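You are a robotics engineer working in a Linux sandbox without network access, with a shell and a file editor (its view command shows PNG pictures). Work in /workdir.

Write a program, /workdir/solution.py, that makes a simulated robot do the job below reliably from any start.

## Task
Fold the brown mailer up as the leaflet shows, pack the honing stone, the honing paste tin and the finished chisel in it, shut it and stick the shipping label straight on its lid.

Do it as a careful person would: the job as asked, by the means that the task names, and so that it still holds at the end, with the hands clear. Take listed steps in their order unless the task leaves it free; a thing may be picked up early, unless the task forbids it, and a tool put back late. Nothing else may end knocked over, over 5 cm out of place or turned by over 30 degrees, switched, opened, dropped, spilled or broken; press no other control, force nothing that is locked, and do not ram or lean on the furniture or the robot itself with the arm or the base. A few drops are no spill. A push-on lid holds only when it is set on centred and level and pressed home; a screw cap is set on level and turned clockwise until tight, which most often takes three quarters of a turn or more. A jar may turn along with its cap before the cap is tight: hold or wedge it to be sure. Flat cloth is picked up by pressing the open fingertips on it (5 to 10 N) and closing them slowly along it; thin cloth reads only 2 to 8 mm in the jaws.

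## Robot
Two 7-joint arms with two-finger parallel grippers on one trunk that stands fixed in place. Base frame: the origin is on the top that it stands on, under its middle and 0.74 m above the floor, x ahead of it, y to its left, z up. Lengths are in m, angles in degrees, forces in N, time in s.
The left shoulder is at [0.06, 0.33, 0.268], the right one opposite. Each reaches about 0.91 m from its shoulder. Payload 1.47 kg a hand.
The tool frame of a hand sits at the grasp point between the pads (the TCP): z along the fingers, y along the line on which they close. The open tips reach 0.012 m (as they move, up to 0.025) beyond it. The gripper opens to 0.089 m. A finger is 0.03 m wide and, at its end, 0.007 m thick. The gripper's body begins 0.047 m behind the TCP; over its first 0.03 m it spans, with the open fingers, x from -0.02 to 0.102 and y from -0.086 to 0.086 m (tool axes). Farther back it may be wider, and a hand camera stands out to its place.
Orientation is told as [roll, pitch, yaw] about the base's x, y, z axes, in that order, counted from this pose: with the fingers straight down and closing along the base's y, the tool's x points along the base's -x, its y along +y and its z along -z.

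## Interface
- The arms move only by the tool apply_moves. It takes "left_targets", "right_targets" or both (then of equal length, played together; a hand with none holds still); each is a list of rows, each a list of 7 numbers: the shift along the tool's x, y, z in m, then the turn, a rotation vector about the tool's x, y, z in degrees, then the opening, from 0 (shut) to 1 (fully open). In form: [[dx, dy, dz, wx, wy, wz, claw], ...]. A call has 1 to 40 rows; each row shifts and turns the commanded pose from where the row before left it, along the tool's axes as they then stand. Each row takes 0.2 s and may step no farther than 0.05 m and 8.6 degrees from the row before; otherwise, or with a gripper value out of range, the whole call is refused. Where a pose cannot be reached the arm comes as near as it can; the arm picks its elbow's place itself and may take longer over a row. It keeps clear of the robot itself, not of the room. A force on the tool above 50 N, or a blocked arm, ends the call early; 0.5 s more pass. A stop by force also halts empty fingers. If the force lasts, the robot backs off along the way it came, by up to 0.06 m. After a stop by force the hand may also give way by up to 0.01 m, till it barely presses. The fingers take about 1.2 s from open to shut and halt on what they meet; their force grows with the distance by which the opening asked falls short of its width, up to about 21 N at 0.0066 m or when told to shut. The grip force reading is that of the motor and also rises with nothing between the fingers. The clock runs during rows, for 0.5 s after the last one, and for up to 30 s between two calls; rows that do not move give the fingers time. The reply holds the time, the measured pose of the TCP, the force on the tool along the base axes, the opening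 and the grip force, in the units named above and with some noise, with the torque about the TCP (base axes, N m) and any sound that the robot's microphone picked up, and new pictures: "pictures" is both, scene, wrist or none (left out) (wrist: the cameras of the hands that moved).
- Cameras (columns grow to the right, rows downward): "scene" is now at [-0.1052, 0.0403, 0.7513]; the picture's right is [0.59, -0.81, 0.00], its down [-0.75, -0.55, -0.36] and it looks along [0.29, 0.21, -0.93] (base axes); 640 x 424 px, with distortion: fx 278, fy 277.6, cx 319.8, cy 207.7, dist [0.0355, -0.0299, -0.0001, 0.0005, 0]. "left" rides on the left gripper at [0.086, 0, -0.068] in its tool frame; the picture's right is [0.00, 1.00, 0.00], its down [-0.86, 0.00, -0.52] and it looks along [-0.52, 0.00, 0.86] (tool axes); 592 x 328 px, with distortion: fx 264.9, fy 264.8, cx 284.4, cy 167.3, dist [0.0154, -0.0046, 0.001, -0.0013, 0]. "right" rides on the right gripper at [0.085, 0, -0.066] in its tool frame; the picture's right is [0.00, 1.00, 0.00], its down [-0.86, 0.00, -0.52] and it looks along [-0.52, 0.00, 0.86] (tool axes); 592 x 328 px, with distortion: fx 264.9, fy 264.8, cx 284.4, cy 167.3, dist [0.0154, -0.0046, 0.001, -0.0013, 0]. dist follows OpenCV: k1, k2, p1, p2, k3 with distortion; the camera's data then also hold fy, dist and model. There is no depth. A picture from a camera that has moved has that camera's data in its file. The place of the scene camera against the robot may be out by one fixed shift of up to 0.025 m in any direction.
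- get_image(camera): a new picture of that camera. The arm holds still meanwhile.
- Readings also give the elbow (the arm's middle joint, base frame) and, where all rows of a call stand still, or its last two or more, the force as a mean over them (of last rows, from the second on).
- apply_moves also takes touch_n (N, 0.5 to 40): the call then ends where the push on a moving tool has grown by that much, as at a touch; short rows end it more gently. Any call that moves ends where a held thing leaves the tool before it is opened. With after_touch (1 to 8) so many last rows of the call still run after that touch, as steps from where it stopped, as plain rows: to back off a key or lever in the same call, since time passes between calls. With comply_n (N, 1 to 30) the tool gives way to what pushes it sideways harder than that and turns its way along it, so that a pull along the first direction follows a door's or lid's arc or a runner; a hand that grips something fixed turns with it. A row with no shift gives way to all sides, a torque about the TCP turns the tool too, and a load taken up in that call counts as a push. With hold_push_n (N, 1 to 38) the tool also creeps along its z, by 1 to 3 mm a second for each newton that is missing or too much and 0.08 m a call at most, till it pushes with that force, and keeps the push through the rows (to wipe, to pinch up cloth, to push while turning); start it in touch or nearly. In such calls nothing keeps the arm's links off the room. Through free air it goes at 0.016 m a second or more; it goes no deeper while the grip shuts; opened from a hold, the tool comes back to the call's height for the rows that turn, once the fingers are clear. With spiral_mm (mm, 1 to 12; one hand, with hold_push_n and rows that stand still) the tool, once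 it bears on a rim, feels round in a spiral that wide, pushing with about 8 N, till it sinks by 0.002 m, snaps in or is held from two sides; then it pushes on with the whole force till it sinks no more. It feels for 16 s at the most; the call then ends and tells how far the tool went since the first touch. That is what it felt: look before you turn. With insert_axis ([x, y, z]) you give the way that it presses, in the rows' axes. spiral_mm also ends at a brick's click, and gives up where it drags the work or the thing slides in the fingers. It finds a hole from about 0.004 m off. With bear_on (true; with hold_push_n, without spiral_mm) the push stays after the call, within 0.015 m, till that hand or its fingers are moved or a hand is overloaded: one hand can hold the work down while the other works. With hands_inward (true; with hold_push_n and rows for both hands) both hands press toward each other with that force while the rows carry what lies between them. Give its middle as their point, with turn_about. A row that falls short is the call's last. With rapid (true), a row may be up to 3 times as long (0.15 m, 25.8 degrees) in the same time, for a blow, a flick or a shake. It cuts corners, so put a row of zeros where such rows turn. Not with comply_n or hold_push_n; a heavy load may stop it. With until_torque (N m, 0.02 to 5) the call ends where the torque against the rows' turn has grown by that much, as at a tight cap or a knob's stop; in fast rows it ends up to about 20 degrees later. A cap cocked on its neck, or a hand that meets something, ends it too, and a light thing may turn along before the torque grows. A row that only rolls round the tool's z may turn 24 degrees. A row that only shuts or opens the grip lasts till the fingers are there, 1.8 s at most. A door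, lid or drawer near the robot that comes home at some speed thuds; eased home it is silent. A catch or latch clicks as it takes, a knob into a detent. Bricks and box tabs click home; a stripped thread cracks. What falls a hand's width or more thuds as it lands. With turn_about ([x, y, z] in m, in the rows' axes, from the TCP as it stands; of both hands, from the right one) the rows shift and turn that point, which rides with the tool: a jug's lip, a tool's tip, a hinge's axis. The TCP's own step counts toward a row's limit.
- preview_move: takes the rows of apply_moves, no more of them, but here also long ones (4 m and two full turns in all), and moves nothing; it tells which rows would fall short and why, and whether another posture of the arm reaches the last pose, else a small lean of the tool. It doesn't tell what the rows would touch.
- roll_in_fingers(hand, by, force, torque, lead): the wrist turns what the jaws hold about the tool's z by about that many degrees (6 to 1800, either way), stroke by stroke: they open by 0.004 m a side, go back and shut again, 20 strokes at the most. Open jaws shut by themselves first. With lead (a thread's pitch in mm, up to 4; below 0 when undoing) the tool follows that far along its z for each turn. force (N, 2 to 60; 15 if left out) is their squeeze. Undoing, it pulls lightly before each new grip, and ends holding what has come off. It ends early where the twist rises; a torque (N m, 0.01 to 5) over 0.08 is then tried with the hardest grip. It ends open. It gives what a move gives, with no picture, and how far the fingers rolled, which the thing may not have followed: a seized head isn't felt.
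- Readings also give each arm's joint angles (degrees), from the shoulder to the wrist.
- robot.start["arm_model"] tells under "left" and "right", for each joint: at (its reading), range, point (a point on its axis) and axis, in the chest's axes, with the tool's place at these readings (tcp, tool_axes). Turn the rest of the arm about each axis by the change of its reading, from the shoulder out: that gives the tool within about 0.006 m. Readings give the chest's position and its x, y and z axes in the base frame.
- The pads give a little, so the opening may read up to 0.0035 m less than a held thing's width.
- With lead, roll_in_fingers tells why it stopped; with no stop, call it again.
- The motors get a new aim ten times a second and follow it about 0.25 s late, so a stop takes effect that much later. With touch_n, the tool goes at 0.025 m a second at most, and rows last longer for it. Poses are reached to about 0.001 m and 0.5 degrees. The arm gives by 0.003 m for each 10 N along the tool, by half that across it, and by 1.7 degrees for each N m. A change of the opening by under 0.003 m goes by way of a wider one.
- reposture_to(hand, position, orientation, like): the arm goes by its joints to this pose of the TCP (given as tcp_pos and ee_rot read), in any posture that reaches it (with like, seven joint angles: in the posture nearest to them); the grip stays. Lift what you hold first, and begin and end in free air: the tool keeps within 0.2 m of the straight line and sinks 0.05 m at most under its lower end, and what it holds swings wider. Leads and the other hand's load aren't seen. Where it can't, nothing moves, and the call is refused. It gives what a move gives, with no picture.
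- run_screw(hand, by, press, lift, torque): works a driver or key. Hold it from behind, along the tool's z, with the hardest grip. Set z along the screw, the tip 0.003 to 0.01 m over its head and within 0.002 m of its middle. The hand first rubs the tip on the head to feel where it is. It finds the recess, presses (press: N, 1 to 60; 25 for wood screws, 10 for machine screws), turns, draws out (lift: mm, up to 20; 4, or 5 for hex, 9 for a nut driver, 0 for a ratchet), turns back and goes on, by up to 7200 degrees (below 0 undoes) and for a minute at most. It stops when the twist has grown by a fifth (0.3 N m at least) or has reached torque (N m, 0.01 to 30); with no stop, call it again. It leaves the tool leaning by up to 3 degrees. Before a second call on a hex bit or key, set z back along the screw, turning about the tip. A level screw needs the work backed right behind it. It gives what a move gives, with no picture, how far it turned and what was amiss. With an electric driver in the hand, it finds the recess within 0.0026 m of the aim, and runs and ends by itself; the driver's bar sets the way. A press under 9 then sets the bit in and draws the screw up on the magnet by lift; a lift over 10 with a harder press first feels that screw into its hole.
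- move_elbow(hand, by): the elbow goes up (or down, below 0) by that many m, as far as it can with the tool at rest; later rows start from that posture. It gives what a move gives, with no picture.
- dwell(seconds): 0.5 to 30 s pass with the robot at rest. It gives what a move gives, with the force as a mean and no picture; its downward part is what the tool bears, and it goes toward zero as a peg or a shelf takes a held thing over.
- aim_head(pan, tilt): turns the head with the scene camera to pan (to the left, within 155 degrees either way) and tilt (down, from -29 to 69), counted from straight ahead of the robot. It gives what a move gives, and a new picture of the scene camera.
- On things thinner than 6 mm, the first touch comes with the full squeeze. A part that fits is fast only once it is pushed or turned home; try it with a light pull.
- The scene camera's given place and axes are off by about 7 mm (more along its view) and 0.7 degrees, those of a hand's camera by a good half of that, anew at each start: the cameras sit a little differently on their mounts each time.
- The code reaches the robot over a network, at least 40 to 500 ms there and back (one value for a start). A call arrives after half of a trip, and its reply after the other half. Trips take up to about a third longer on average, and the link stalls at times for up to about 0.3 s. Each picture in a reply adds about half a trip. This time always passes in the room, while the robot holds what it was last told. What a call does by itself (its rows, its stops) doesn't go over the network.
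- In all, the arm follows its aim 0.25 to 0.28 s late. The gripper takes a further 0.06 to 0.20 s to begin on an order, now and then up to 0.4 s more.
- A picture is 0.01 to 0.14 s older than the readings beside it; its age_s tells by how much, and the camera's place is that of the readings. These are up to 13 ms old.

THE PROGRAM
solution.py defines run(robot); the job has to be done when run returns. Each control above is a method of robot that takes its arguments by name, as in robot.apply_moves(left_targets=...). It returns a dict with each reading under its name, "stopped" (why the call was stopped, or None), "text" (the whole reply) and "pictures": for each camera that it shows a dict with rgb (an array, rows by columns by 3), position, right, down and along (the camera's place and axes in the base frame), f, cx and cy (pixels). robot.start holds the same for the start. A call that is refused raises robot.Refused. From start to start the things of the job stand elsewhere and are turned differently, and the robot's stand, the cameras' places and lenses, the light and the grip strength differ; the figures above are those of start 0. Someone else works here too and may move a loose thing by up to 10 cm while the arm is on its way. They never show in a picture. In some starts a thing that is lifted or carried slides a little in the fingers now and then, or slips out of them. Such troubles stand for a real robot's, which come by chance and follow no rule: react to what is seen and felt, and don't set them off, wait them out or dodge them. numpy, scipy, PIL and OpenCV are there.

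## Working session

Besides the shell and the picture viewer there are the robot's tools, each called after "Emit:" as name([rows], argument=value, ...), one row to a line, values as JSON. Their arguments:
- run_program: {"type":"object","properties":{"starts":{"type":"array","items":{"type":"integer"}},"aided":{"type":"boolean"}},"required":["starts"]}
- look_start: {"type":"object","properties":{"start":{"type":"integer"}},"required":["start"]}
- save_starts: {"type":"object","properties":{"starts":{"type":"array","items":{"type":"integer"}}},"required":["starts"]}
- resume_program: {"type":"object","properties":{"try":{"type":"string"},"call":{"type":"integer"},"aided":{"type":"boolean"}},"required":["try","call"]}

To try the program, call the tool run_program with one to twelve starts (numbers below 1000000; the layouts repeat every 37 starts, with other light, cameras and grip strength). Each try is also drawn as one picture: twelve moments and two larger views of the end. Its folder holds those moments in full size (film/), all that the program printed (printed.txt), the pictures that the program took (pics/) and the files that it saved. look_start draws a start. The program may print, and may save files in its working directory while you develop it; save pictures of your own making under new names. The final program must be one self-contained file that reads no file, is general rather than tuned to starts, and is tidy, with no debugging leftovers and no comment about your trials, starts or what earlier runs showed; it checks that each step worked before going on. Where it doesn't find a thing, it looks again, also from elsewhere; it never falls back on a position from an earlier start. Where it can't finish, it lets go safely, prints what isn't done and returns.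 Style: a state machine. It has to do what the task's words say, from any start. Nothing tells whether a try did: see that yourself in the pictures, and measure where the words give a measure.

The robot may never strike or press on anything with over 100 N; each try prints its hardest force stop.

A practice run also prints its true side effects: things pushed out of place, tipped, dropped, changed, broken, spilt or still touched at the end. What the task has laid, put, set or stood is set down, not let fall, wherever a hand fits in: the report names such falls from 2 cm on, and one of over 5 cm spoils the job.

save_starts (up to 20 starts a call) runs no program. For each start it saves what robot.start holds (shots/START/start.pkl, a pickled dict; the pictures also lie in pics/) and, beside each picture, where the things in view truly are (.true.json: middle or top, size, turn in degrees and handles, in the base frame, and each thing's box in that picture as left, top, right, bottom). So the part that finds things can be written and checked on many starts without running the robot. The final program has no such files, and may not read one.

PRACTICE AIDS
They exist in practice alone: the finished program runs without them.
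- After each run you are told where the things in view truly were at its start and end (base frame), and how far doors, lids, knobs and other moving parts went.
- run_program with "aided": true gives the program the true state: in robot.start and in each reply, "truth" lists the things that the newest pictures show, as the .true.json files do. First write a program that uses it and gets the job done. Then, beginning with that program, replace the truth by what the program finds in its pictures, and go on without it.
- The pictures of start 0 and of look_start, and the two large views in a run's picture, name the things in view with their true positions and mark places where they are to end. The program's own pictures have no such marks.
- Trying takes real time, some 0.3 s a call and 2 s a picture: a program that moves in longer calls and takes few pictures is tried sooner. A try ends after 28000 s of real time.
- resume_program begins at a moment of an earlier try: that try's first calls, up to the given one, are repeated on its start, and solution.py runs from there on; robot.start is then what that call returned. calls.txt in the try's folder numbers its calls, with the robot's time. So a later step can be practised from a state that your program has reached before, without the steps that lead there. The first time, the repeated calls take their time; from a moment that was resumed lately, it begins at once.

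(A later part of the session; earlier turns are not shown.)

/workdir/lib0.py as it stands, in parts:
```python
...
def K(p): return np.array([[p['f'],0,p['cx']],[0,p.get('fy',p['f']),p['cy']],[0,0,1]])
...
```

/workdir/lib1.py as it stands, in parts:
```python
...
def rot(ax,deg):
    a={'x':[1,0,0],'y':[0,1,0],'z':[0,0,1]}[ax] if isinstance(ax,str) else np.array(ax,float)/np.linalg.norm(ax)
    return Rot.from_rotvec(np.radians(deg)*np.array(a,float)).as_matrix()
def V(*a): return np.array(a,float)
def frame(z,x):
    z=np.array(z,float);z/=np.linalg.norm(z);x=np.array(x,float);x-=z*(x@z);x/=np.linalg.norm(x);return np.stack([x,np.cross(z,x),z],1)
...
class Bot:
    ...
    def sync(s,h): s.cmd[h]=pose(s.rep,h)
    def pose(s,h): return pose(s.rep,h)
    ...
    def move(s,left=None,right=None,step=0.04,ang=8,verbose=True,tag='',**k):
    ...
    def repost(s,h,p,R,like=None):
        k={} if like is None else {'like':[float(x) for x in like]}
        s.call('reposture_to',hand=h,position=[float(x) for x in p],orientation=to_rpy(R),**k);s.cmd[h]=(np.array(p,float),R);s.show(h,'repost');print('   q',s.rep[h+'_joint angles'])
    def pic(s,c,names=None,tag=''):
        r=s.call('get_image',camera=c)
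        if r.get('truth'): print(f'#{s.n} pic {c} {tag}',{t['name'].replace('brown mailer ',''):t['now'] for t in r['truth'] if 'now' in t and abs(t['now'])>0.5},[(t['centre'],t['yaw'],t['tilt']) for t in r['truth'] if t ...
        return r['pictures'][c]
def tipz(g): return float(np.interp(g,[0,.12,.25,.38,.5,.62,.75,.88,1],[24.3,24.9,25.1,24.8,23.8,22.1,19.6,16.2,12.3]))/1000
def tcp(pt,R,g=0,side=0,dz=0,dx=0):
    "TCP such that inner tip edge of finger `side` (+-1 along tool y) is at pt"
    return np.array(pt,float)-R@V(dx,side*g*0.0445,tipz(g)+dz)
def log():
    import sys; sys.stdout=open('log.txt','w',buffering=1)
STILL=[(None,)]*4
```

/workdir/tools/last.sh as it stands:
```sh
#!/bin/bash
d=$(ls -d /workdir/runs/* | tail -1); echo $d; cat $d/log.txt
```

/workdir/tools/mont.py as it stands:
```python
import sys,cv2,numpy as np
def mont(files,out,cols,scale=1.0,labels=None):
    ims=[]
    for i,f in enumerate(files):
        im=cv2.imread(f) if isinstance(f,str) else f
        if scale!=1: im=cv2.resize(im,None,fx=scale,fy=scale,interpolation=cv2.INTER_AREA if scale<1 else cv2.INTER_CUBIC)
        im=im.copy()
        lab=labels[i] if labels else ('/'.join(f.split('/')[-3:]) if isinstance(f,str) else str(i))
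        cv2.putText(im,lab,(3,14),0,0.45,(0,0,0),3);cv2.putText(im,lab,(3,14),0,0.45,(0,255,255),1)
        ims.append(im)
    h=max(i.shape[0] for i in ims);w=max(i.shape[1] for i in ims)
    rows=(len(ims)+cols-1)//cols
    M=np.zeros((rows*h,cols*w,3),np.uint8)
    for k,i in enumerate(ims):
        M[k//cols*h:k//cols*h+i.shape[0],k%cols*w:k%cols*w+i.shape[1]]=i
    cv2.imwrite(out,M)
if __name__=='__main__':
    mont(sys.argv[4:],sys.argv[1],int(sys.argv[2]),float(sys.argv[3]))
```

```bash
cd /workdir; tools/last.sh | tail -n +9; d=$(ls -d runs/* | tail -1); python3 tools/mont.py v/a.png 3 0.7 $(ls $d/pics/*.png | sed -n '5,10p')
```

```text
#4  r p=[0.4387 0.085  0.0364] err=[-0.8 -0.8 -0.4] 0.1d F=[-0.2, 0.5, -0.1] w=0.0308 gf=0.1 
#5  l p=[0.2657 0.1453 0.0274] err=[ 0.2 -0.5  8.1] 0.2d F=[0.6, 0.2, 0.6] w=0.0 gf=22.4 stopped in row 7 (left hand): touch
#6  l p=[0.2659 0.1452 0.027 ] err=[ 0.2 -0.1 -0.4] 0.2d F=[-6.3, 2.5, 21.0] w=0.0 gf=22.2 
#7  r p=[0.4392 0.0851 0.0276] err=[-0.3 -0.7  5.8] 0.1d F=[0.2, -1.0, 0.8] w=0.0308 gf=0.0 stopped in row 7 (right hand): touch
#8 pic right  {} [([0.321, 0.115, 0.002], 90.0, 0)]
#9  r p=[0.4354 0.0849 0.0277] err=[-0.8 -0.2  0.1] 0.0d F=[-0.5, -0.2, 0.2] w=0.0308 gf=0.1 
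    tip [ 0.1269 -0.0309  0.0009] [-6.4, 2.9, 20.4] [0.2661, 0.1451, 0.027]
#10  r p=[0.4343 0.0855 0.0275] err=[-0.9  0.4 -0.1] 0.0d F=[0.6, 0.2, -0.1] w=0.0308 gf=0.0 
    tip [ 0.1258 -0.0303  0.0007] [-6.2, 2.8, 19.5] [0.2661, 0.1451, 0.027]
#11  r p=[0.4334 0.0853 0.0274] err=[-0.8  0.2 -0.2] 0.0d F=[0.0, -0.3, -0.1] w=0.0308 gf=0.0 
    tip [ 0.1249 -0.0305  0.0006] [-6.7, 2.4, 19.9] [0.2662, 0.1451, 0.027]
#12  r p=[0.4329 0.085  0.0276] err=[-0.3 -0.1  0. ] 0.1d F=[0.8, -0.3, 0.8] w=0.0311 gf=0.6 
    tip [ 0.1244 -0.0308  0.0008] [-6.9, 3.2, 19.4] [0.2665, 0.1447, 0.027]
#13  r p=[0.4327 0.0849 0.0287] err=[ 0.5 -0.2  1.1] 0.2d F=[3.2, 0.1, -0.7] w=0.0311 gf=1.9 
    tip [ 0.1242 -0.0309  0.0019] [-4.3, 4.5, 20.8] [0.2665, 0.1446, 0.027]
#14  r p=[0.4325 0.0849 0.0291] err=[ 1.3 -0.2  1.5] 0.3d F=[4.4, -0.2, -1.1] w=0.0318 gf=1.5 
    tip [ 0.124  -0.0309  0.0023] [-4.8, 3.2, 19.3] [0.2665, 0.1446, 0.027]
#15  r p=[0.4319 0.0846 0.0292] err=[ 1.7 -0.5  1.6] 0.5d F=[5.1, 0.8, -0.3] w=0.0319 gf=2.8 
    tip [ 0.1234 -0.0312  0.0024] [-3.9, 4.1, 19.3] [0.2665, 0.1446, 0.027]
#16 pic right  {'front wall': 1.5} [([0.321, 0.115, 0.002], 90.0, 0)]
#17 3 r p=[0.4317 0.0845 0.0317] err=[ 1.6 -0.6  1. ] 0.5d F=[5.8, 0.7, -0.6] w=0.0319 gf=2.5 
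#18 6 r p=[0.4313 0.0842 0.0354] err=[ 1.4 -0.9  1.6] 0.5d F=[4.3, 0.7, -0.5] w=0.0319 gf=3.1 
#19 pic right  {'front wall': 3.8, 'back wall': 1.2} [([0.321, 0.115, 0.003], 90.0, 1)]
#20 10 r p=[0.431 0.084 0.039] err=[ 1.8 -1.1  1. ] 0.5d F=[6.4, 1.3, -1.1] w=0.0319 gf=2.8 
#21 20 r p=[0.4295 0.0838 0.0492] err=[ 3.1 -1.3  1.2] 0.6d F=[7.6, 1.5, -0.9] w=0.0325 gf=4.1 
#22 pic right  {'front wall': 6.7, 'back wall': 4.5, 'right outer wall': 0.8} [([0.32, 0.115, 0.006], 90.0, 4)]
#23 30 r p=[0.4268 0.0835 0.0602] err=[ 5.1 -1.6  2.9] 1.1d F=[9.5, 0.9, 0.5] w=0.0327 gf=5.1 
#24 45 r p=[0.4163 0.0824 0.0727] err=[ 4.7 -2.7  3.2] 0.9d F=[8.1, -1.4, 0.8] w=0.0324 gf=4.1 
#25 pic right  {'back wall': 3.1, 'front wall': 35.0, 'right outer wall': 1.3, 'left outer wall': 1.1} [([0.32, 0.114, 0.005], 89.0, 3)]
#26 60 r p=[0.3973 0.0848 0.0792] err=[-1.1 -0.3  0.6] 0.0d F=[-0.1, 0.4, 0.4] w=0.0307 gf=0.0 
#27 75 r p=[0.3828 0.0842 0.0853] err=[-0.3 -0.9  0.4] 0.0d F=[-0.4, 0.2, -0.8] w=0.0307 gf=0.1 
#28 90 r p=[0.3647 0.085  0.0884] err=[-2.  -0.1  1.3] 0.0d F=[-0.2, -0.1, 0.0] w=0.0307 gf=0.1 
#29 pic right  {'front wall': 13.3, 'right outer wall': 0.7, 'left outer wall': 0.8} [([0.32, 0.114, 0.002], 89.0, 0)]
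#30  r p=[0.4111 0.0842 0.0784] err=[-0.6 -0.9  1.3] 0.0d F=[-0.2, 0.3, 0.2] w=0.0307 gf=0.0 
#31 pic right  {'front wall': 13.3, 'right outer wall': 0.7, 'left outer wall': 0.8} [([0.32, 0.114, 0.002], 89.0, 0)]
#32 pic scene  {'front wall': 13.3, 'right outer wall': 0.7, 'left outer wall': 0.8} [([0.32, 0.114, 0.002], 89.0, 0)]
```

View /workdir/v/a.png

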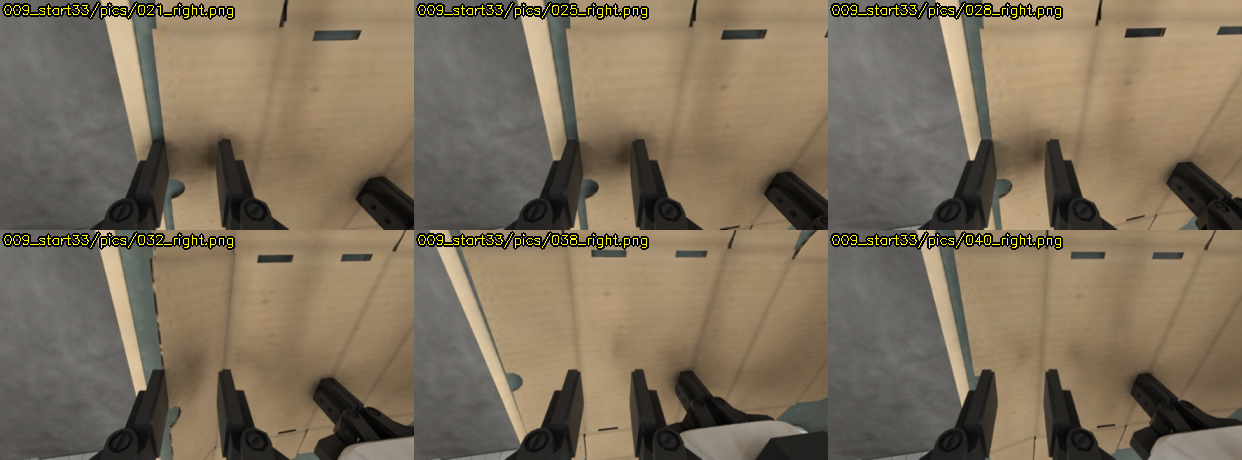

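```bash
cd /workdir
cat > kin.py <<'E'
import numpy as np
from scipy.spatial.transform import Rotation as Rot
def skew(a): return np.array([[0,-a[2],a[1]],[a[2],0,-a[0]],[-a[1],a[0],0]])
class Kin:
    def __init__(s,start,h):
        m=start['arm_model'][h];c=np.array(start['chest position'])
        s.at=np.radians(m['at']);s.lim=np.radians(m['range']);s.pt=np.array(m['point'])+c;s.ax=np.array(m['axis']);s.ax/=np.linalg.norm(s.ax,axis=1)[:,None]
        s.tcp=np.array(m['tcp'])+c;s.R=np.array(m['tool_axes']).T;s.K=[skew(a) for a in s.ax];s.K2=[k@k for k in s.K]
    def fk(s,q):
        R=np.eye(3);t=np.zeros(3);P=np.zeros((7,3));A=np.zeros((7,3))
        for i in range(7):
            P[i]=R@s.pt[i]+t;A[i]=R@s.ax[i];d=q[i]-s.at[i]
            R=R@(np.eye(3)+np.sin(d)*s.K[i]+(1-np.cos(d))*s.K2[i]);t=P[i]-R@s.pt[i]
        return R@s.tcp+t,R@s.R,P,A
    def ik(s,p,R,q,it=60,pull=None):
        q=np.array(q,float)
        for k in range(it):
            p0,R0,P,A=s.fk(q);e=np.r_[p-p0,0.3*Rot.from_matrix(R@R0.T).as_rotvec()]
            if np.linalg.norm(e)<2e-4 and (pull is None or k>25): return q,True
            J=np.vstack([np.cross(A,p0-P).T,0.3*A.T]);Ji=J.T@np.linalg.inv(J@J.T+1e-4*np.eye(6));dq=Ji@e
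            if pull is not None and k<25: dq+=(np.eye(7)-Ji@J)@(pull-q)*0.3
            q=np.clip(q+dq*min(1,0.4/np.abs(dq).max()),s.lim[:,0],s.lim[:,1])
        return q,False
E
python3 - <<'E'
import pickle,numpy as np
from kin import *
from lib1 import *
d=pickle.load(open('shots/33/start.pkl','rb'))
k=Kin(d,'left');p,R,P,A=k.fk(np.radians([-12.6, -50.5, 56.0, 160.1, 45.9, 63.2, 95.6]));print(p,R,sep='\n')
k=Kin(d,'right');p,R,P,A=k.fk(np.radians([79.4, 34.8, -42.5, 94.7, 30.4, 67.8, 117.0]));print(p)
p,R,P,A=k.fk(np.zeros(7));print(p,R,P,A,sep='\n')
for j4 in (120,150,160,170,181):
    p,R,P,A=k.fk(np.radians([0,0,0,j4,0,0,0]));print(j4,np.linalg.norm(P[4]-P[0]))
E
cat > solution.py <<'E'
import sys; sys.path.insert(0,'/workdir')
from lib1 import *
def run(robot):
    log();b=Bot(robot)
    c=V(0.3205,0.1158,0)
    RL=frame([0,-0.3,-1],[0,1,0]); R0_=frame([0,0,-1],[0,-1,0]);RR=rot('y',8)@R0_
    g=0.35;side=-1;Y=-0.04
    hp=c+V(-0.01,0.07,0)
    b.repost('left',tcp(hp+V(0,0,0.1),RL,0.9),RL)
    b.move(left=[(None,None,0.9)],right=[(None,None,g)])
    b.repost('right',tcp(c+V(0.13,Y,0.1),RR,g,side),RR)
    b.move(left=[(tcp(hp+V(0,0,0.016),RL,0.9),)],right=[(tcp(c+V(0.131,Y,0.008),RR,g,side),)],verbose=False)
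    b.move(left=[(tcp(hp+V(0,0,-0.005),RL,0.9),)],touch_n=4,step=0.002)
    b.move(left=STILL*2,hold_push_n=20,bear_on=True)
    b.move(right=[(tcp(c+V(0.131,Y,-0.005),RR,g,side),)],touch_n=2,step=0.002)
    b.move(right=[(tcp(c+V(0.122,Y,0.0007),RR,g,side),)]+STILL,step=0.002)
    H=c+V(0.0615,Y,0.0015)
    def P(a,r,off): a=np.radians(a);return H+r*V(np.cos(a),0,np.sin(a))+off*V(np.sin(a),0,-np.cos(a))
    for a,t,r,off in ((8,12,0.0605,0.001),(16,20,0.0605,0.001),(25,35,0.0603,0.0015),(35,40,0.058,0.002),(45,40,0.052,0.002),(60,30,0.045,0.002)):
        R=rot('y',t)@R0_
        b.move(right=[(tcp(P(a,r,off),R,g,side),R)]+STILL,step=0.003,ang=3,tag=str(a))
        if a in(16,35,60):b.pic('right')
    for A in (90,110,125,140):
        way=[]
        for a in np.linspace(60,A,8):
            R=rot('y',max(-10,90-a))@R0_;way.append((tcp(P(a,0.045,0.0015),R,g,side),R,1.0 if a>70 and 0 else g))
        b.move(right=way+STILL,step=0.004,ang=3,tag=f'fold {A}');b.pic('right')
        b.move(right=way[::-1]+STILL,step=0.004,ang=3,tag=f'back');b.pic('right')
    b.pic('scene')
E
```

```text
[0.2652 0.1454 0.1241]
[[ 0.0032  1.     -0.0005]
 [ 1.     -0.0032 -0.0017]
 [-0.0017 -0.0005 -1.    ]]
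[0.4393 0.0855 0.1271]
[-0.0411 -0.3301  1.1505]
[[-1.     -0.0001 -0.    ]
 [ 0.0001 -1.     -0.0001]
 [-0.     -0.0001  1.    ]]
[[ 0.0599 -0.33    0.2681]
 [ 0.0599 -0.33    0.2681]
 [ 0.0599 -0.33    0.5612]
 [ 0.1124 -0.33    0.5612]
 [ 0.0348 -0.33    0.9037]
 [ 0.0348 -0.33    0.9037]
 [-0.0411 -0.33    1.0007]]
[[ 0.      0.      1.    ]
 [ 0.      1.      0.    ]
 [-0.     -0.      1.    ]
 [ 0.0001  1.      0.0001]
 [-0.     -0.0001  1.    ]
 [ 0.0001  1.      0.0001]
 [-0.     -0.0001  1.    ]]
120 0.43147132158899737
150 0.2930212312089727
160 0.24250963387116464
170 0.19082707595552123
181 0.13402566015433875
```

Emit:
run_program(starts=[33], aided=true)

```text
start 33: the program ran to its end; ended at 83 s after 34 calls; force stops 0; side effects: pk box is still touched; picture: runs/010_start33/film.png
truly, at the start (base frame, m): brown mailer middle [0.321, 0.116, 0.002], turned 90.0 degrees; honing stone middle [0.418, -0.334, 0.009], turned -102.0 degrees; brown mailer inside top [0.317, 0.116, 0.003], turned 90.0 degrees; honing paste tin middle [0.411, -0.218, 0.009], turned -25.0 degrees; finished chisel middle [0.256, -0.209, 0.01], turned -154.0 degrees; shipping label middle [0.162, 0.565, 0.075], turned 71.0 degrees; brown mailer right front ear middle [0.412, 0.248, 0.002], turned to -0.0 degrees (shut 90.0, open 0.0); brown mailer right outer wall middle [0.321, 0.256, 0.002], turned to 0.0 degrees (shut 90.0, open 0.0); brown mailer right wall top middle [0.321, 0.29, 0.002], turned to 0.0 degrees (shut 90.0, open 0.0); brown mailer left inner wall middle [0.32, -0.094, 0.002], turned to 0.0 degrees (shut 90.0, open 0.0); brown mailer right inner wall middle [0.321, 0.325, 0.002], turned to 0.0 degrees (shut 90.0, open 0.0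); brown mailer front wall middle [0.413, 0.115, 0.002], turned to 0.0 degrees (shut 90.0, open 0.0); brown mailer left wall top middle [0.32, -0.059, 0.002], turned to 0.0 degrees (shut 90.0, open 0.0); brown mailer left front ear middle [0.412, -0.017, 0.002], turned to -0.0 degrees (shut 90.0, open 0.0); brown mailer right back ear middle [0.229, 0.248, 0.002], turned to 0.0 degrees (shut 90.0, open 0.0); brown mailer left outer wall middle [0.32, -0.024, 0.002], turned to 0.0 degrees (shut 90.0, open 0.0)
truly, at the end (base frame, m): brown mailer middle [0.321, 0.115, 0.002], turned 90.0 degrees; brown mailer inside top [0.317, 0.115, 0.003], turned 90.0 degrees; honing paste tin middle [0.411, -0.218, 0.009], turned -25.0 degrees; finished chisel middle [0.256, -0.209, 0.01], turned -154.0 degrees; brown mailer right outer wall middle [0.322, 0.255, 0.002], turned to 0.0 degrees (shut 90.0, open 0.0); brown mailer front wall middle [0.414, 0.115, 0.002], turned to 0.0 degrees (shut 90.0, open 0.0); brown mailer right back ear middle [0.23, 0.248, 0.002], turned to 0.0 degrees (shut 90.0, open 0.0); brown mailer right wall top middle [0.322, 0.29, 0.002], turned to -0.0 degrees (shut 90.0, open 0.0); brown mailer back wall middle [0.228, 0.115, 0.002], turned to 0.0 degrees (shut 90.0, open 0.0); brown mailer left front ear middle [0.413, -0.017, 0.002], turned to -0.0 degrees (shut 90.0, open 0.0); brown mailer right front ear middle [0.413, 0.247, 0.002], turned to 0.0 degrees (shut 90.0, open 0.0); brown mailer right inner wall middle [0.322, 0.324, 0.002], turned to -0.0 degrees (shut 90.0, open 0.0); brown mailer left outer wall middle [0.321, -0.025, 0.002], turned to -0.0 degrees (shut 90.0, open 0.0); brown mailer left wall top middle [0.321, -0.06, 0.002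], turned to -0.0 degrees (shut 90.0, open 0.0); brown mailer right lid wing middle [0.136, 0.236, 0.002], turned to 0.0 degrees (shut 90.0, open 0.0); brown mailer lid middle [0.137, 0.116, 0.002], turned to -0.0 degrees (shut 90.0, open 0.0)
truly, parts that move: brown mailer right front ear turns from 90 (shut) to 0 (open) degrees: -0 at the start, -0 to -0 on the way, 0 at the end; brown mailer right outer wall turns from 90 (shut) to 0 (open) degrees: 0 at the start, 0 to 0 on the way, 0 at the end; brown mailer right wall top turns from 90 (shut) to 0 (open) degrees: 0 at the start, 0 to 0 on the way, -0 at the end; brown mailer left inner wall turns from 90 (shut) to 0 (open) degrees: 0 at the start, 0 to 0 on the way, 0 at the end; brown mailer right inner wall turns from 90 (shut) to 0 (open) degrees: 0 at the start, 0 to 0 on the way, -0 at the end; brown mailer front wall turns from 90 (shut) to 0 (open) degrees: 0 at the start, 0 to 0 on the way, 0 at the end; brown mailer left wall top turns from 90 (shut) to 0 (open) degrees: 0 at the start, 0 to 0 on the way, -0 at the end; brown mailer left front ear turns from 90 (shut) to 0 (open) degrees: -0 at the start, -0 to -0 on the way, -0 at the end
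```

```bash
cd /workdir; tools/last.sh | tail -n +8; d=$(ls -d runs/* | tail -1); python3 tools/mont.py v/a.png 3 0.7 $(ls $d/pics/*.png | sed -n '4,12p')
```

```text
#5  l p=[0.3097 0.19   0.0225] err=[-0.8 -0.3 12.6] 0.1d F=[-0.8, 1.2, 1.1] w=0.0799 gf=0.4 stopped in row 6 (left hand): touch
#6  l p=[0.311  0.1892 0.0207] err=[ 1.3 -0.8 -1.8] 0.7d F=[-3.5, 2.4, 20.5] w=0.0824 gf=11.3 
#7  r p=[0.4392 0.0756 0.0275] err=[-0.3 -0.2  5.7] 0.0d F=[0.0, 0.3, 0.8] w=0.0309 gf=0.0 stopped in row 6 (right hand): touch
#8  r p=[0.4301 0.075  0.03  ] err=[-0.4 -0.8  2.5] 0.2d F=[1.6, 0.7, 2.4] w=0.0312 gf=0.4 
#9 8 r p=[0.4322 0.0755 0.0374] err=[ 0.2 -0.3  0.9] 0.3d F=[0.3, 0.4, -0.7] w=0.0307 gf=0.1 
#10 16 r p=[0.4339 0.0748 0.0473] err=[-0.4 -1.   1.4] 0.2d F=[0.4, -0.8, 0.0] w=0.0307 gf=0.0 
#11 pic right  {} [([0.321, 0.116, 0.002], 90.0, 0)]
#12 25 r p=[0.438  0.0752 0.0555] err=[-0.8 -0.6  0.6] 0.2d F=[0.1, -0.6, -0.4] w=0.0307 gf=0.2 
#13 35 r p=[0.4335 0.0751 0.0621] err=[-1.2 -0.7 -0.1] 0.2d F=[0.3, 0.3, -0.1] w=0.0307 gf=0.0 
#14 pic right  {} [([0.321, 0.115, 0.002], 90.0, 0)]
#15 45 r p=[0.4234 0.0749 0.0669] err=[-0.8 -0.9  1. ] 0.2d F=[0.3, -0.2, 0.3] w=0.0307 gf=0.0 
#16 60 r p=[0.4043 0.0743 0.0689] err=[-0.9 -1.5  0.1] 0.2d F=[0.7, -0.3, -0.4] w=0.0307 gf=0.1 
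#17 pic right  {} [([0.321, 0.115, 0.002], 90.0, 0)]
#18 fold 90 r p=[0.3668 0.0758 0.0726] err=[-1.1  0.   1.2] 0.4d F=[-0.6, -0.3, -0.1] w=0.0307 gf=0.1 
#19 pic right  {} [([0.321, 0.115, 0.002], 90.0, 0)]
#20 back r p=[0.4034 0.0752 0.0695] err=[-1.3 -0.6  0.5] 0.4d F=[0.7, 0.1, -1.2] w=0.0307 gf=0.0 
#21 pic right  {} [([0.321, 0.115, 0.002], 90.0, 0)]
#22 fold 110 r p=[0.3464 0.0748 0.0673] err=[-2.  -1.   1.2] 0.4d F=[0.2, 0.1, 0.6] w=0.0307 gf=0.0 
#23 pic right  {} [([0.321, 0.115, 0.002], 90.0, 0)]
#24 back r p=[0.4038 0.0749 0.0699] err=[-0.9 -0.9  0.9] 0.2d F=[-1.2, 0.3, 0.5] w=0.0307 gf=0.1 
#25 pic right  {} [([0.321, 0.115, 0.002], 90.0, 0)]
#26 fold 125 r p=[0.3372 0.0749 0.0615] err=[-0.6 -0.9  0.5] 0.2d F=[-1.1, -0.7, 0.4] w=0.0307 gf=0.1 
#27 pic right  {} [([0.321, 0.115, 0.002], 90.0, 0)]
#28 back r p=[0.4026 0.0754 0.0691] err=[-2.1 -0.4  0.1] 0.2d F=[-0.2, 0.3, 0.0] w=0.0307 gf=0.1 
#29 pic right  {} [([0.321, 0.115, 0.002], 90.0, 0)]
#30 fold 140 r p=[0.3275 0.0751 0.0533] err=[-1.3 -0.7 -0.1] 0.3d F=[-0.1, 0.3, -0.7] w=0.0307 gf=0.1 
#31 pic right  {} [([0.321, 0.115, 0.002], 90.0, 0)]
#32 back r p=[0.4028 0.0749 0.0704] err=[-1.9 -0.9  1.4] 0.2d F=[0.2, -0.8, -1.0] w=0.0307 gf=0.1 
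#33 pic right  {} [([0.321, 0.115, 0.002], 90.0, 0)]
#34 pic scene  {} [([0.321, 0.115, 0.002], 90.0, 0)]
```

View /workdir/v/a.png

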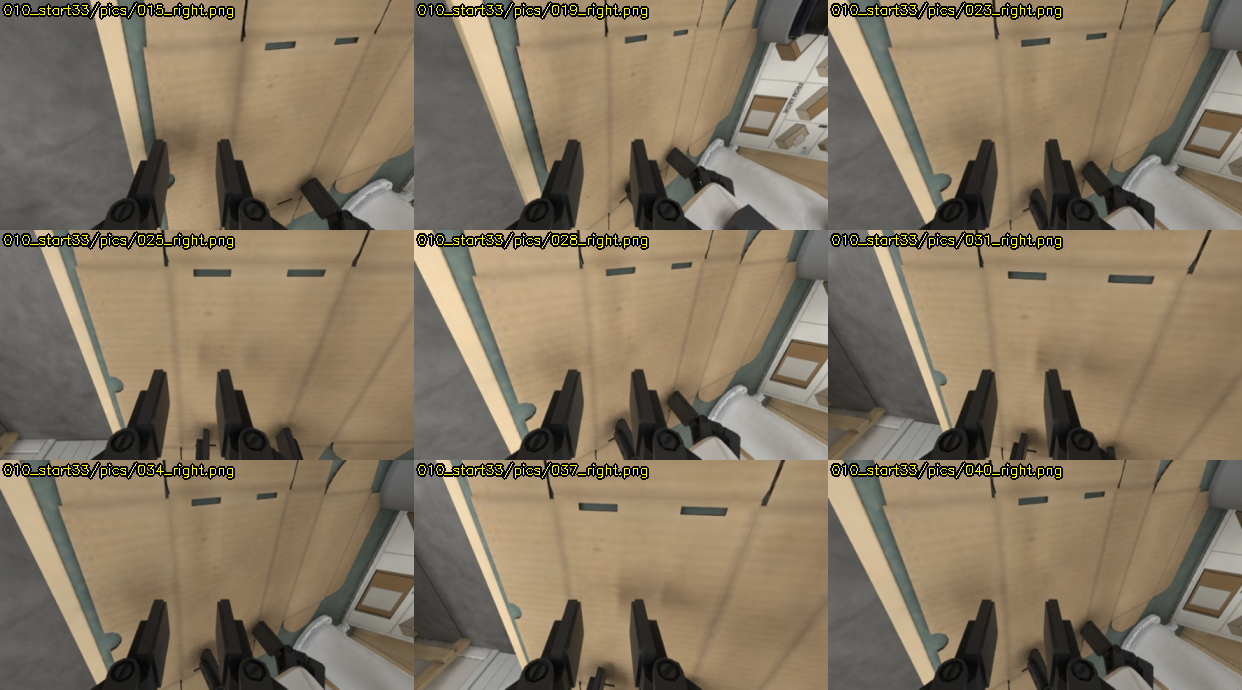

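```bash
cd /workdir; cat > solution.py <<'E'
import sys; sys.path.insert(0,'/workdir')
from lib1 import *
def run(robot):
    log();b=Bot(robot)
    c=V(0.3205,0.1158,0)
    RL=frame([0,-0.3,-1],[0,1,0]); R0_=frame([0,0,-1],[0,-1,0]);RR=rot('y',5)@R0_
    g=0.65;side=-1;Y=-0.045
    hp=c+V(-0.01,0.07,0)
    b.repost('left',tcp(hp+V(0,0,0.1),RL,0.9),RL)
    b.move(left=[(None,None,0.9)],right=[(None,None,g)],verbose=False)
    b.repost('right',tcp(c+V(0.13,Y,0.1),RR,g,side),RR)
    b.move(left=[(tcp(hp+V(0,0,0.016),RL,0.9),)],right=[(tcp(c+V(0.131,Y,0.008),RR,g,side),)],verbose=False)
    b.move(left=[(tcp(hp+V(0,0,-0.005),RL,0.9),)],touch_n=4,step=0.002)
    b.move(left=STILL*2,hold_push_n=20,bear_on=True)
    b.move(right=[(tcp(c+V(0.131,Y,-0.005),RR,g,side),)],touch_n=2,step=0.002)
    def tp(): p,R=b.pose('right');print('    tip',(p+R@V(0,side*g*0.0445,tipz(g))-c)*1000)
    tp()
    ax=[float(x) for x in RR.T@V(-1,0,-0.0)]
    b.move(right=[(b.cmd['right'][0]+V(-0.003,0,-0.001),)]+STILL);tp()
    b.move(right=STILL*3,hold_push_n=4,insert_axis=ax);tp();b.sync('right');b.pic('right')
    for i in range(4):
        b.move(right=[(b.cmd['right'][0]+V(0,0,0.01),)]+STILL,step=0.002,hold_push_n=4,insert_axis=ax);tp();b.sync('right');b.pic('right')
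    b.move(right=[(b.cmd['right'][0]+V(0.025,0,0.0),)]+STILL);b.pic('right')
    H=c+V(0.0615,Y,0.0015)
    def P(a,r,off): a=np.radians(a);return H+r*V(np.cos(a),0,np.sin(a))+off*V(np.sin(a),0,-np.cos(a))
    R=rot('y',40)@R0_;g=0.35
    b.move(right=[(tcp(c+V(0.14,Y,0.03),R,g,side),R,g),(tcp(c+V(0.135,Y,0.006),R,g,side),R,g),(tcp(c+V(0.118,Y,0.006),R,g,side),R,g)]+STILL,step=0.01)
    for a,t,r,off in ((25,40,0.053,0.0015),(45,40,0.048,0.002),(60,30,0.045,0.002)):
        R=rot('y',t)@R0_
        b.move(right=[(tcp(P(a,r,off),R,g,side),R)]+STILL,step=0.003,ang=3,tag=str(a))
    b.pic('right')
    for A in (90,110,125,140):
        way=[]
        for a in np.linspace(60,A,8):
            R=rot('y',max(-10,90-a))@R0_;way.append((tcp(P(a,0.045,0.0015),R,g,side),R,g))
        b.move(right=way+STILL,step=0.004,ang=3,tag=f'fold {A}');b.pic('right')
        b.move(right=way[::-1]+STILL,step=0.004,ang=3,tag=f'back');b.pic('right')
    b.pic('scene')
E
```

```text
(no output)
```

Emit:
run_program(starts=[33], aided=true)

```text
start 33: the program ran to its end; ended at 95 s after 42 calls; force stops 0; side effects: pk box is still touched; picture: runs/011_start33/film.png
truly, at the start (base frame, m): brown mailer middle [0.321, 0.116, 0.002], turned 90.0 degrees; honing stone middle [0.418, -0.334, 0.009], turned -102.0 degrees; brown mailer inside top [0.317, 0.116, 0.003], turned 90.0 degrees; honing paste tin middle [0.411, -0.218, 0.009], turned -25.0 degrees; finished chisel middle [0.256, -0.209, 0.01], turned -154.0 degrees; shipping label middle [0.162, 0.565, 0.075], turned 71.0 degrees; brown mailer right front ear middle [0.412, 0.248, 0.002], turned to -0.0 degrees (shut 90.0, open 0.0); brown mailer right outer wall middle [0.321, 0.256, 0.002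], turned to 0.0 degrees (shut 90.0, open 0.0); brown mailer right wall top middle [0.321, 0.29, 0.002], turned to 0.0 degrees (shut 90.0, open 0.0); brown mailer left inner wall middle [0.32, -0.094, 0.002], turned to 0.0 degrees (shut 90.0, open 0.0); brown mailer right inner wall middle [0.321, 0.325, 0.002], turned to 0.0 degrees (shut 90.0, open 0.0); brown mailer front wall middle [0.413, 0.115, 0.002], turned to 0.0 degrees (shut 90.0, open 0.0); brown mailer left wall top middle [0.32, -0.059, 0.002], turned to 0.0 degrees (shut 90.0, open 0.0); brown mailer left front ear middle [0.412, -0.017, 0.002], turned to -0.0 degrees (shut 90.0, open 0.0); brown mailer right back ear middle [0.229, 0.248, 0.002], turned to 0.0 degrees (shut 90.0, open 0.0); brown mailer left outer wall middle [0.32, -0.024, 0.002], turned to 0.0 degrees (shut 90.0, open 0.0)
truly, at the end (base frame, m): brown mailer middle [0.32, 0.115, 0.002], turned 89.0 degrees; brown mailer inside top [0.316, 0.115, 0.003], turned 89.0 degrees; honing paste tin middle [0.411, -0.218, 0.009], turned -25.0 degrees; finished chisel middle [0.256, -0.209, 0.01], turned -154.0 degrees; brown mailer right outer wall middle [0.322, 0.255, 0.002], turned to 0.0 degrees (shut 90.0, open 0.0); brown mailer front wall middle [0.413, 0.114, 0.002], turned to 0.0 degrees (shut 90.0, open 0.0); brown mailer right back ear middle [0.23, 0.248, 0.002], turned to 0.0 degrees (shut 90.0, open 0.0); brown mailer right wall top middle [0.322, 0.289, 0.002], turned to -0.0 degrees (shut 90.0, open 0.0); brown mailer left front ear middle [0.411, -0.019, 0.002], turned to -0.0 degrees (shut 90.0, open 0.0); brown mailer back wall middle [0.227, 0.115, 0.002], turned to 0.0 degrees (shut 90.0, open 0.0); brown mailer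 right front ear middle [0.413, 0.246, 0.002], turned to 0.0 degrees (shut 90.0, open 0.0); brown mailer right inner wall middle [0.322, 0.324, 0.002], turned to -0.0 degrees (shut 90.0, open 0.0); brown mailer left outer wall middle [0.319, -0.025, 0.002], turned to 0.0 degrees (shut 90.0, open 0.0); brown mailer left wall top middle [0.319, -0.06, 0.002], turned to -0.0 degrees (shut 90.0, open 0.0); brown mailer right lid wing middle [0.136, 0.237, 0.002], turned to 0.0 degrees (shut 90.0, open 0.0); brown mailer lid middle [0.136, 0.116, 0.002], turned to -0.0 degrees (shut 90.0, open 0.0)
truly, parts that move: brown mailer right front ear turns from 90 (shut) to 0 (open) degrees: -0 at the start, -0 to -0 on the way, 0 at the end; brown mailer right outer wall turns from 90 (shut) to 0 (open) degrees: 0 at the start, 0 to 0 on the way, 0 at the end; brown mailer right wall top turns from 90 (shut) to 0 (open) degrees: 0 at the start, 0 to 0 on the way, -0 at the end; brown mailer left inner wall turns from 90 (shut) to 0 (open) degrees: 0 at the start, 0 to 0 on the way, 0 at the end; brown mailer right inner wall turns from 90 (shut) to 0 (open) degrees: 0 at the start, 0 to 0 on the way, -0 at the end; brown mailer front wall turns from 90 (shut) to 0 (open) degrees: 0 at the start, 0 to 7.1 on the way, 0 at the end; brown mailer left wall top turns from 90 (shut) to 0 (open) degrees: 0 at the start, 0 to 0 on the way, -0 at the end; brown mailer left front ear turns from 90 (shut) to 0 (open) degrees: -0 at the start, -0 to -0 on the way, -0 at the end
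```

```bash
cd /workdir; tools/last.sh | tail -n +7
```

```text
#6  l p=[0.3113 0.1893 0.0209] err=[ 1.3 -0.5 -1.5] 0.7d F=[-2.2, 2.8, 19.8] w=0.0821 gf=10.1 
#7  r p=[0.4242 0.0698 0.0244] err=[-0.4 -1.   5.4] 0.2d F=[-0.1, 0.7, 0.5] w=0.0581 gf=0.0 stopped in row 6 (right hand): touch
    tip [130.7225 -45.9528   0.532 ]
#8  r p=[0.4212 0.0699 0.0242] err=[0.  0.1 0.8] 0.2d F=[1.3, 1.3, 1.5] w=0.0584 gf=0.7 
    tip [127.7639 -45.764    0.3793]
#9  r p=[0.4164 0.069  0.0239] err=[-4.8 -0.8  0.5] 0.4d F=[4.1, 0.5, 2.1] w=0.0589 gf=2.9 
    tip [123.0885 -46.7587   0.2213]
#10 pic right  {} [([0.32, 0.115, 0.002], 90.0, 0)]
#11  r p=[0.4152 0.0679 0.0321] err=[-1.2 -1.1 -1.8] 0.5d F=[3.9, -1.0, -1.6] w=0.0584 gf=2.0 
    tip [121.6807 -47.9888   8.1849]
#12 pic right  {'front wall': 7.1} [([0.32, 0.115, 0.002], 89.0, 0)]
#13  r p=[0.4025 0.0697 0.0434] err=[-12.7   1.8   1.3] 0.3d F=[-0.1, -0.2, 0.2] w=0.058 gf=0.1 
    tip [108.9807 -46.0112  19.4849]
#14 pic right  {} [([0.32, 0.115, 0.002], 89.0, 0)]
#15  r p=[0.3865 0.0697 0.0536] err=[-16.    0.    0.2] 0.0d F=[0.2, -0.6, 0.0] w=0.058 gf=0.0 
    tip [ 92.9807 -46.0112  29.6849]
#16 pic right  {} [([0.32, 0.115, 0.002], 89.0, 0)]
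#17  r p=[0.372  0.0696 0.0638] err=[-14.5  -0.1   0.2] 0.0d F=[0.1, 0.7, -0.3] w=0.058 gf=0.1 
    tip [ 78.4807 -46.1112  39.8849]
#18 pic right  {} [([0.32, 0.115, 0.002], 89.0, 0)]
#19  r p=[0.3961 0.0697 0.0639] err=[-0.9  0.1  0.1] 0.0d F=[0.5, -0.4, 1.0] w=0.058 gf=0.1 
#20 pic right  {} [([0.32, 0.115, 0.002], 89.0, 0)]
#21  r p=[0.4425 0.0699 0.0353] err=[-0.1 -0.9  0.2] 0.2d F=[1.6, 0.7, 3.0] w=0.0308 gf=0.1 
#22 25 r p=[0.4348 0.0705 0.0509] err=[ 0.1 -0.3 -0.7] 0.1d F=[0.2, 0.3, 0.3] w=0.0308 gf=0.0 
#23 45 r p=[0.4213 0.0707 0.0627] err=[-0.1 -0.1 -0.4] 0.1d F=[-0.3, 0.4, 1.3] w=0.0308 gf=0.0 
#24 60 r p=[0.4052 0.0703 0.0684] err=[ 0.  -0.5 -0.4] 0.3d F=[-0.4, 0.7, -0.4] w=0.0308 gf=0.1 
#25 pic right  {} [([0.32, 0.115, 0.002], 89.0, 0)]
#26 fold 90 r p=[0.3673 0.0717 0.0704] err=[-0.6  0.9 -1. ] 0.0d F=[-0.9, -0.5, 0.8] w=0.0308 gf=0.1 
#27 pic right  {} [([0.32, 0.115, 0.002], 89.0, 0)]
#28 back r p=[0.4037 0.0707 0.0683] err=[-1.  -0.1 -0.7] 0.2d F=[-1.0, -0.3, 0.3] w=0.0308 gf=0.1 
#29 pic right  {} [([0.32, 0.115, 0.002], 89.0, 0)]
#30 fold 110 r p=[0.3476 0.0709 0.0661] err=[-0.8  0.1  0. ] 0.2d F=[0.1, -0.3, 0.3] w=0.0308 gf=0.1 
#31 pic right  {} [([0.32, 0.115, 0.002], 89.0, 0)]
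#32 back r p=[0.4037 0.0706 0.068 ] err=[-1.  -0.2 -1. ] 0.3d F=[0.2, 0.7, 0.7] w=0.0308 gf=0.1 
#33 pic right  {} [([0.32, 0.115, 0.002], 89.0, 0)]
#34 fold 125 r p=[0.3367 0.07   0.0601] err=[-1.1 -0.8 -0.9] 0.2d F=[0.0, -0.1, 0.2] w=0.0308 gf=0.0 
#35 pic right  {} [([0.32, 0.115, 0.002], 89.0, 0)]
#36 back r p=[0.4041 0.0705 0.0681] err=[-0.6 -0.3 -0.9] 0.2d F=[-1.1, 0.2, 0.3] w=0.0308 gf=0.1 
#37 pic right  {} [([0.32, 0.115, 0.002], 89.0, 0)]
#38 fold 140 r p=[0.3289 0.071  0.0525] err=[ 0.1  0.2 -0.9] 0.3d F=[-0.4, 0.4, -0.8] w=0.0308 gf=0.1 
#39 pic right  {} [([0.32, 0.115, 0.002], 89.0, 0)]
#40 back r p=[0.4035 0.0708 0.068 ] err=[-1.2  0.  -1. ] 0.4d F=[-0.6, 0.4, 0.0] w=0.0308 gf=0.1 
#41 pic right  {} [([0.32, 0.115, 0.002], 89.0, 0)]
#42 pic scene  {} [([0.32, 0.115, 0.002], 89.0, 0)]
```

```bash
cd /workdir; python3 - <<'E'
s=open('solution.py').read()
a=s.index("    b.move(right=STILL*3,hold_push_n=4");e=s.index("    b.move(right=[(b.cmd['right'][0]+V(0.025")
s=s[:a]+'''    b.move(right=STILL*3,hold_push_n=8,insert_axis=ax);tp();b.sync('right');b.pic('right')
    def arc(a): a=np.radians(a);return 0.0625*V(np.cos(a),0,np.sin(a))
    for a0,a1 in((0,10),(10,20),(20,30),(30,42)):
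        p=b.cmd['right'][0]
        b.move(right=[(p+arc(a)-arc(a0),) for a in np.linspace(a0,a1,6)[1:]]+STILL,step=0.004,hold_push_n=8,insert_axis=[float(x) for x in RR.T@-arc(a0/2)/0.0625]);tp();b.sync('right');b.pic('right')
'''+s[e:]
open('solution.py','w').write(s)
E
```

```text
(no output)
```

Emit:
run_program(starts=[33], aided=true)

```text
start 33: the program ran to its end; ended at 96 s after 42 calls; force stops 0; side effects: pk box is still touched; picture: runs/012_start33/film.png
truly, at the start (base frame, m): brown mailer middle [0.321, 0.116, 0.002], turned 90.0 degrees; honing stone middle [0.418, -0.334, 0.009], turned -102.0 degrees; brown mailer inside top [0.317, 0.116, 0.003], turned 90.0 degrees; honing paste tin middle [0.411, -0.218, 0.009], turned -25.0 degrees; finished chisel middle [0.256, -0.209, 0.01], turned -154.0 degrees; shipping label middle [0.162, 0.565, 0.075], turned 71.0 degrees; brown mailer right front ear middle [0.412, 0.248, 0.002], turned to -0.0 degrees (shut 90.0, open 0.0); brown mailer right outer wall middle [0.321, 0.256, 0.002], turned to 0.0 degrees (shut 90.0, open 0.0); brown mailer right wall top middle [0.321, 0.29, 0.002], turned to 0.0 degrees (shut 90.0, open 0.0); brown mailer left inner wall middle [0.32, -0.094, 0.002], turned to 0.0 degrees (shut 90.0, open 0.0); brown mailer right inner wall middle [0.321, 0.325, 0.002], turned to 0.0 degrees (shut 90.0, open 0.0); brown mailer front wall middle [0.413, 0.115, 0.002], turned to 0.0 degrees (shut 90.0, open 0.0); brown mailer left wall top middle [0.32, -0.059, 0.002], turned to 0.0 degrees (shut 90.0, open 0.0); brown mailer left front ear middle [0.412, -0.017, 0.002], turned to -0.0 degrees (shut 90.0, open 0.0); brown mailer right back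 ear middle [0.229, 0.248, 0.002], turned to 0.0 degrees (shut 90.0, open 0.0); brown mailer left outer wall middle [0.32, -0.024, 0.002], turned to 0.0 degrees (shut 90.0, open 0.0)
truly, at the end (base frame, m): brown mailer middle [0.318, 0.114, 0.002], turned 88.0 degrees; brown mailer inside top [0.314, 0.114, 0.003], turned 88.0 degrees; honing paste tin middle [0.411, -0.218, 0.009], turned -25.0 degrees; finished chisel middle [0.256, -0.209, 0.01], turned -154.0 degrees; brown mailer right outer wall middle [0.322, 0.254, 0.002], turned to 0.0 degrees (shut 90.0, open 0.0); brown mailer front wall middle [0.411, 0.111, 0.002], turned to 0.0 degrees (shut 90.0, open 0.0); brown mailer right back ear middle [0.23, 0.249, 0.002], turned to 0.0 degrees (shut 90.0, open 0.0); brown mailer right wall top middle [0.323, 0.289, 0.002], turned to -0.0 degrees (shut 90.0, open 0.0); brown mailer back wall middle [0.225, 0.116, 0.002], turned to 0.0 degrees (shut 90.0, open 0.0); brown mailer left front ear middle [0.407, -0.021, 0.002], turned to 0.0 degrees (shut 90.0, open 0.0); brown mailer right front ear middle [0.414, 0.244, 0.002], turned to 0.0 degrees (shut 90.0, open 0.0); brown mailer right inner wall middle [0.324, 0.323, 0.002], turned to -0.0 degrees (shut 90.0, open 0.0); brown mailer left outer wall middle [0.315, -0.026, 0.002], turned to -0.0 degrees (shut 90.0, open 0.0); brown mailer left wall top middle [0.314, -0.061, 0.002], turned to -0.0 degrees (shut 90.0, open 0.0); brown mailer right lid wing middle [0.136, 0.239, 0.002], turned to 0.0 degrees (shut 90.0, open 0.0); brown mailer lid middle [0.134, 0.119, 0.002], turned to -0.0 degrees (shut 90.0, open 0.0)
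truly, parts that move: brown mailer right front ear turns from 90 (shut) to 0 (open) degrees: -0 at the start, -0 to -0 on the way, 0 at the end; brown mailer right outer wall turns from 90 (shut) to 0 (open) degrees: 0 at the start, 0 to 0 on the way, 0 at the end; brown mailer right wall top turns from 90 (shut) to 0 (open) degrees: 0 at the start, 0 to 0 on the way, -0 at the end; brown mailer left inner wall turns from 90 (shut) to 0 (open) degrees: 0 at the start, 0 to 0 on the way, 0 at the end; brown mailer right inner wall turns from 90 (shut) to 0 (open) degrees: 0 at the start, 0 to 0 on the way, -0 at the end; brown mailer front wall turns from 90 (shut) to 0 (open) degrees: 0 at the start, 0 to 8.6 on the way, 0 at the end; brown mailer left wall top turns from 90 (shut) to 0 (open) degrees: 0 at the start, 0 to 0 on the way, -0 at the end; brown mailer left front ear turns from 90 (shut) to 0 (open) degrees: -0 at the start, -0 to -0 on the way, 0 at the end
```

```bash
cd /workdir; tools/last.sh | tail -n +12
```

```text
#9  r p=[0.414 0.067 0.024] err=[-6.5 -3.   0.6] 0.7d F=[7.1, -1.1, 0.5] w=0.0593 gf=4.1 
    tip [120.6879 -48.9898   0.3213]
#10 pic right  {} [([0.319, 0.115, 0.002], 89.0, 0)]
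#11  r p=[0.4119 0.0664 0.0338] err=[-1.2 -0.6 -1.1] 0.3d F=[7.4, -2.9, -0.8] w=0.0593 gf=3.7 
    tip [118.5448 -49.7671  10.074 ]
#12 pic right  {'front wall': 8.6} [([0.318, 0.114, 0.002], 89.0, 0)]
#13  r p=[0.3889 0.0699 0.0435] err=[-20.2   3.5  -0.8] 0.8d F=[0.6, 0.5, -0.1] w=0.0583 gf=0.1 
    tip [ 95.3809 -45.8583  19.5849]
#14 pic right  {} [([0.317, 0.114, 0.002], 88.0, 0)]
#15  r p=[0.3537 0.0694 0.0485] err=[-30.6  -0.5  -4.9] 0.0d F=[0.3, -1.5, 0.6] w=0.0583 gf=0.0 
    tip [ 60.1809 -46.3583  24.5849]
#16 pic right  {} [([0.318, 0.114, 0.002], 88.0, 0)]
#17  r p=[0.3171 0.0697 0.0506] err=[-28.9   0.3  -8.5] 0.1d F=[-0.4, 0.7, -0.2] w=0.0583 gf=0.0 
    tip [ 23.5807 -46.0112  26.6849]
#18 pic right  {} [([0.318, 0.114, 0.002], 88.0, 0)]
#19  r p=[0.3414 0.0697 0.0513] err=[-0.7  0.   0.7] 0.1d F=[0.9, 0.4, -0.4] w=0.0583 gf=0.0 
#20 pic right  {} [([0.318, 0.114, 0.002], 88.0, 0)]
#21  r p=[0.4423 0.0721 0.0358] err=[-0.3  1.3  0.7] 0.1d F=[0.2, -0.1, 0.4] w=0.0309 gf=0.0 
#22 25 r p=[0.4353 0.0706 0.0518] err=[ 0.6 -0.2  0.2] 0.1d F=[0.0, 0.2, -0.4] w=0.0309 gf=0.0 
#23 45 r p=[0.4213 0.071  0.0622] err=[-0.1  0.2 -0.9] 0.1d F=[-0.8, -0.2, 0.4] w=0.0309 gf=0.1 
#24 60 r p=[0.4048 0.0701 0.0686] err=[-0.4 -0.7 -0.2] 0.1d F=[-0.7, 0.2, -0.2] w=0.0309 gf=0.0 
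#25 pic right  {} [([0.318, 0.114, 0.002], 88.0, 0)]
#26 fold 90 r p=[0.368  0.0712 0.0708] err=[ 0.1  0.4 -0.6] 0.1d F=[0.4, -0.3, 0.9] w=0.0309 gf=0.1 
#27 pic right  {} [([0.318, 0.114, 0.002], 88.0, 0)]
#28 back r p=[0.4038 0.0714 0.0689] err=[-0.9  0.6 -0.1] 0.1d F=[0.6, -0.4, 0.2] w=0.0309 gf=0.1 
#29 pic right  {} [([0.318, 0.114, 0.002], 88.0, 0)]
#30 fold 110 r p=[0.348  0.0705 0.0663] err=[-0.4 -0.3  0.2] 0.1d F=[0.0, 1.1, 0.2] w=0.0309 gf=0.0 
#31 pic right  {} [([0.318, 0.114, 0.002], 88.0, 0)]
#32 back r p=[0.4034 0.071  0.0686] err=[-1.3  0.2 -0.4] 0.2d F=[0.5, -0.6, -0.7] w=0.0309 gf=0.0 
#33 pic right  {} [([0.318, 0.114, 0.002], 88.0, 0)]
#34 fold 125 r p=[0.3369 0.0706 0.0607] err=[-0.9 -0.2 -0.3] 0.2d F=[0.2, 0.2, 0.3] w=0.0309 gf=0.1 
#35 pic right  {} [([0.318, 0.114, 0.002], 88.0, 0)]
#36 back r p=[0.4043 0.0704 0.0687] err=[-0.4 -0.4 -0.3] 0.2d F=[-0.9, -0.3, 0.2] w=0.0309 gf=0.0 
#37 pic right  {} [([0.318, 0.114, 0.002], 88.0, 0)]
#38 fold 140 r p=[0.3284 0.0718 0.0529] err=[-0.4  1.  -0.5] 0.0d F=[0.1, -0.8, 0.8] w=0.0309 gf=0.1 
#39 pic right  {} [([0.318, 0.114, 0.002], 88.0, 0)]
#40 back r p=[0.4035 0.0711 0.0686] err=[-1.2  0.3 -0.4] 0.1d F=[0.6, -0.4, 0.8] w=0.0309 gf=0.1 
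#41 pic right  {} [([0.318, 0.114, 0.002], 88.0, 0)]
#42 pic scene  {} [([0.318, 0.114, 0.002], 88.0, 0)]
```

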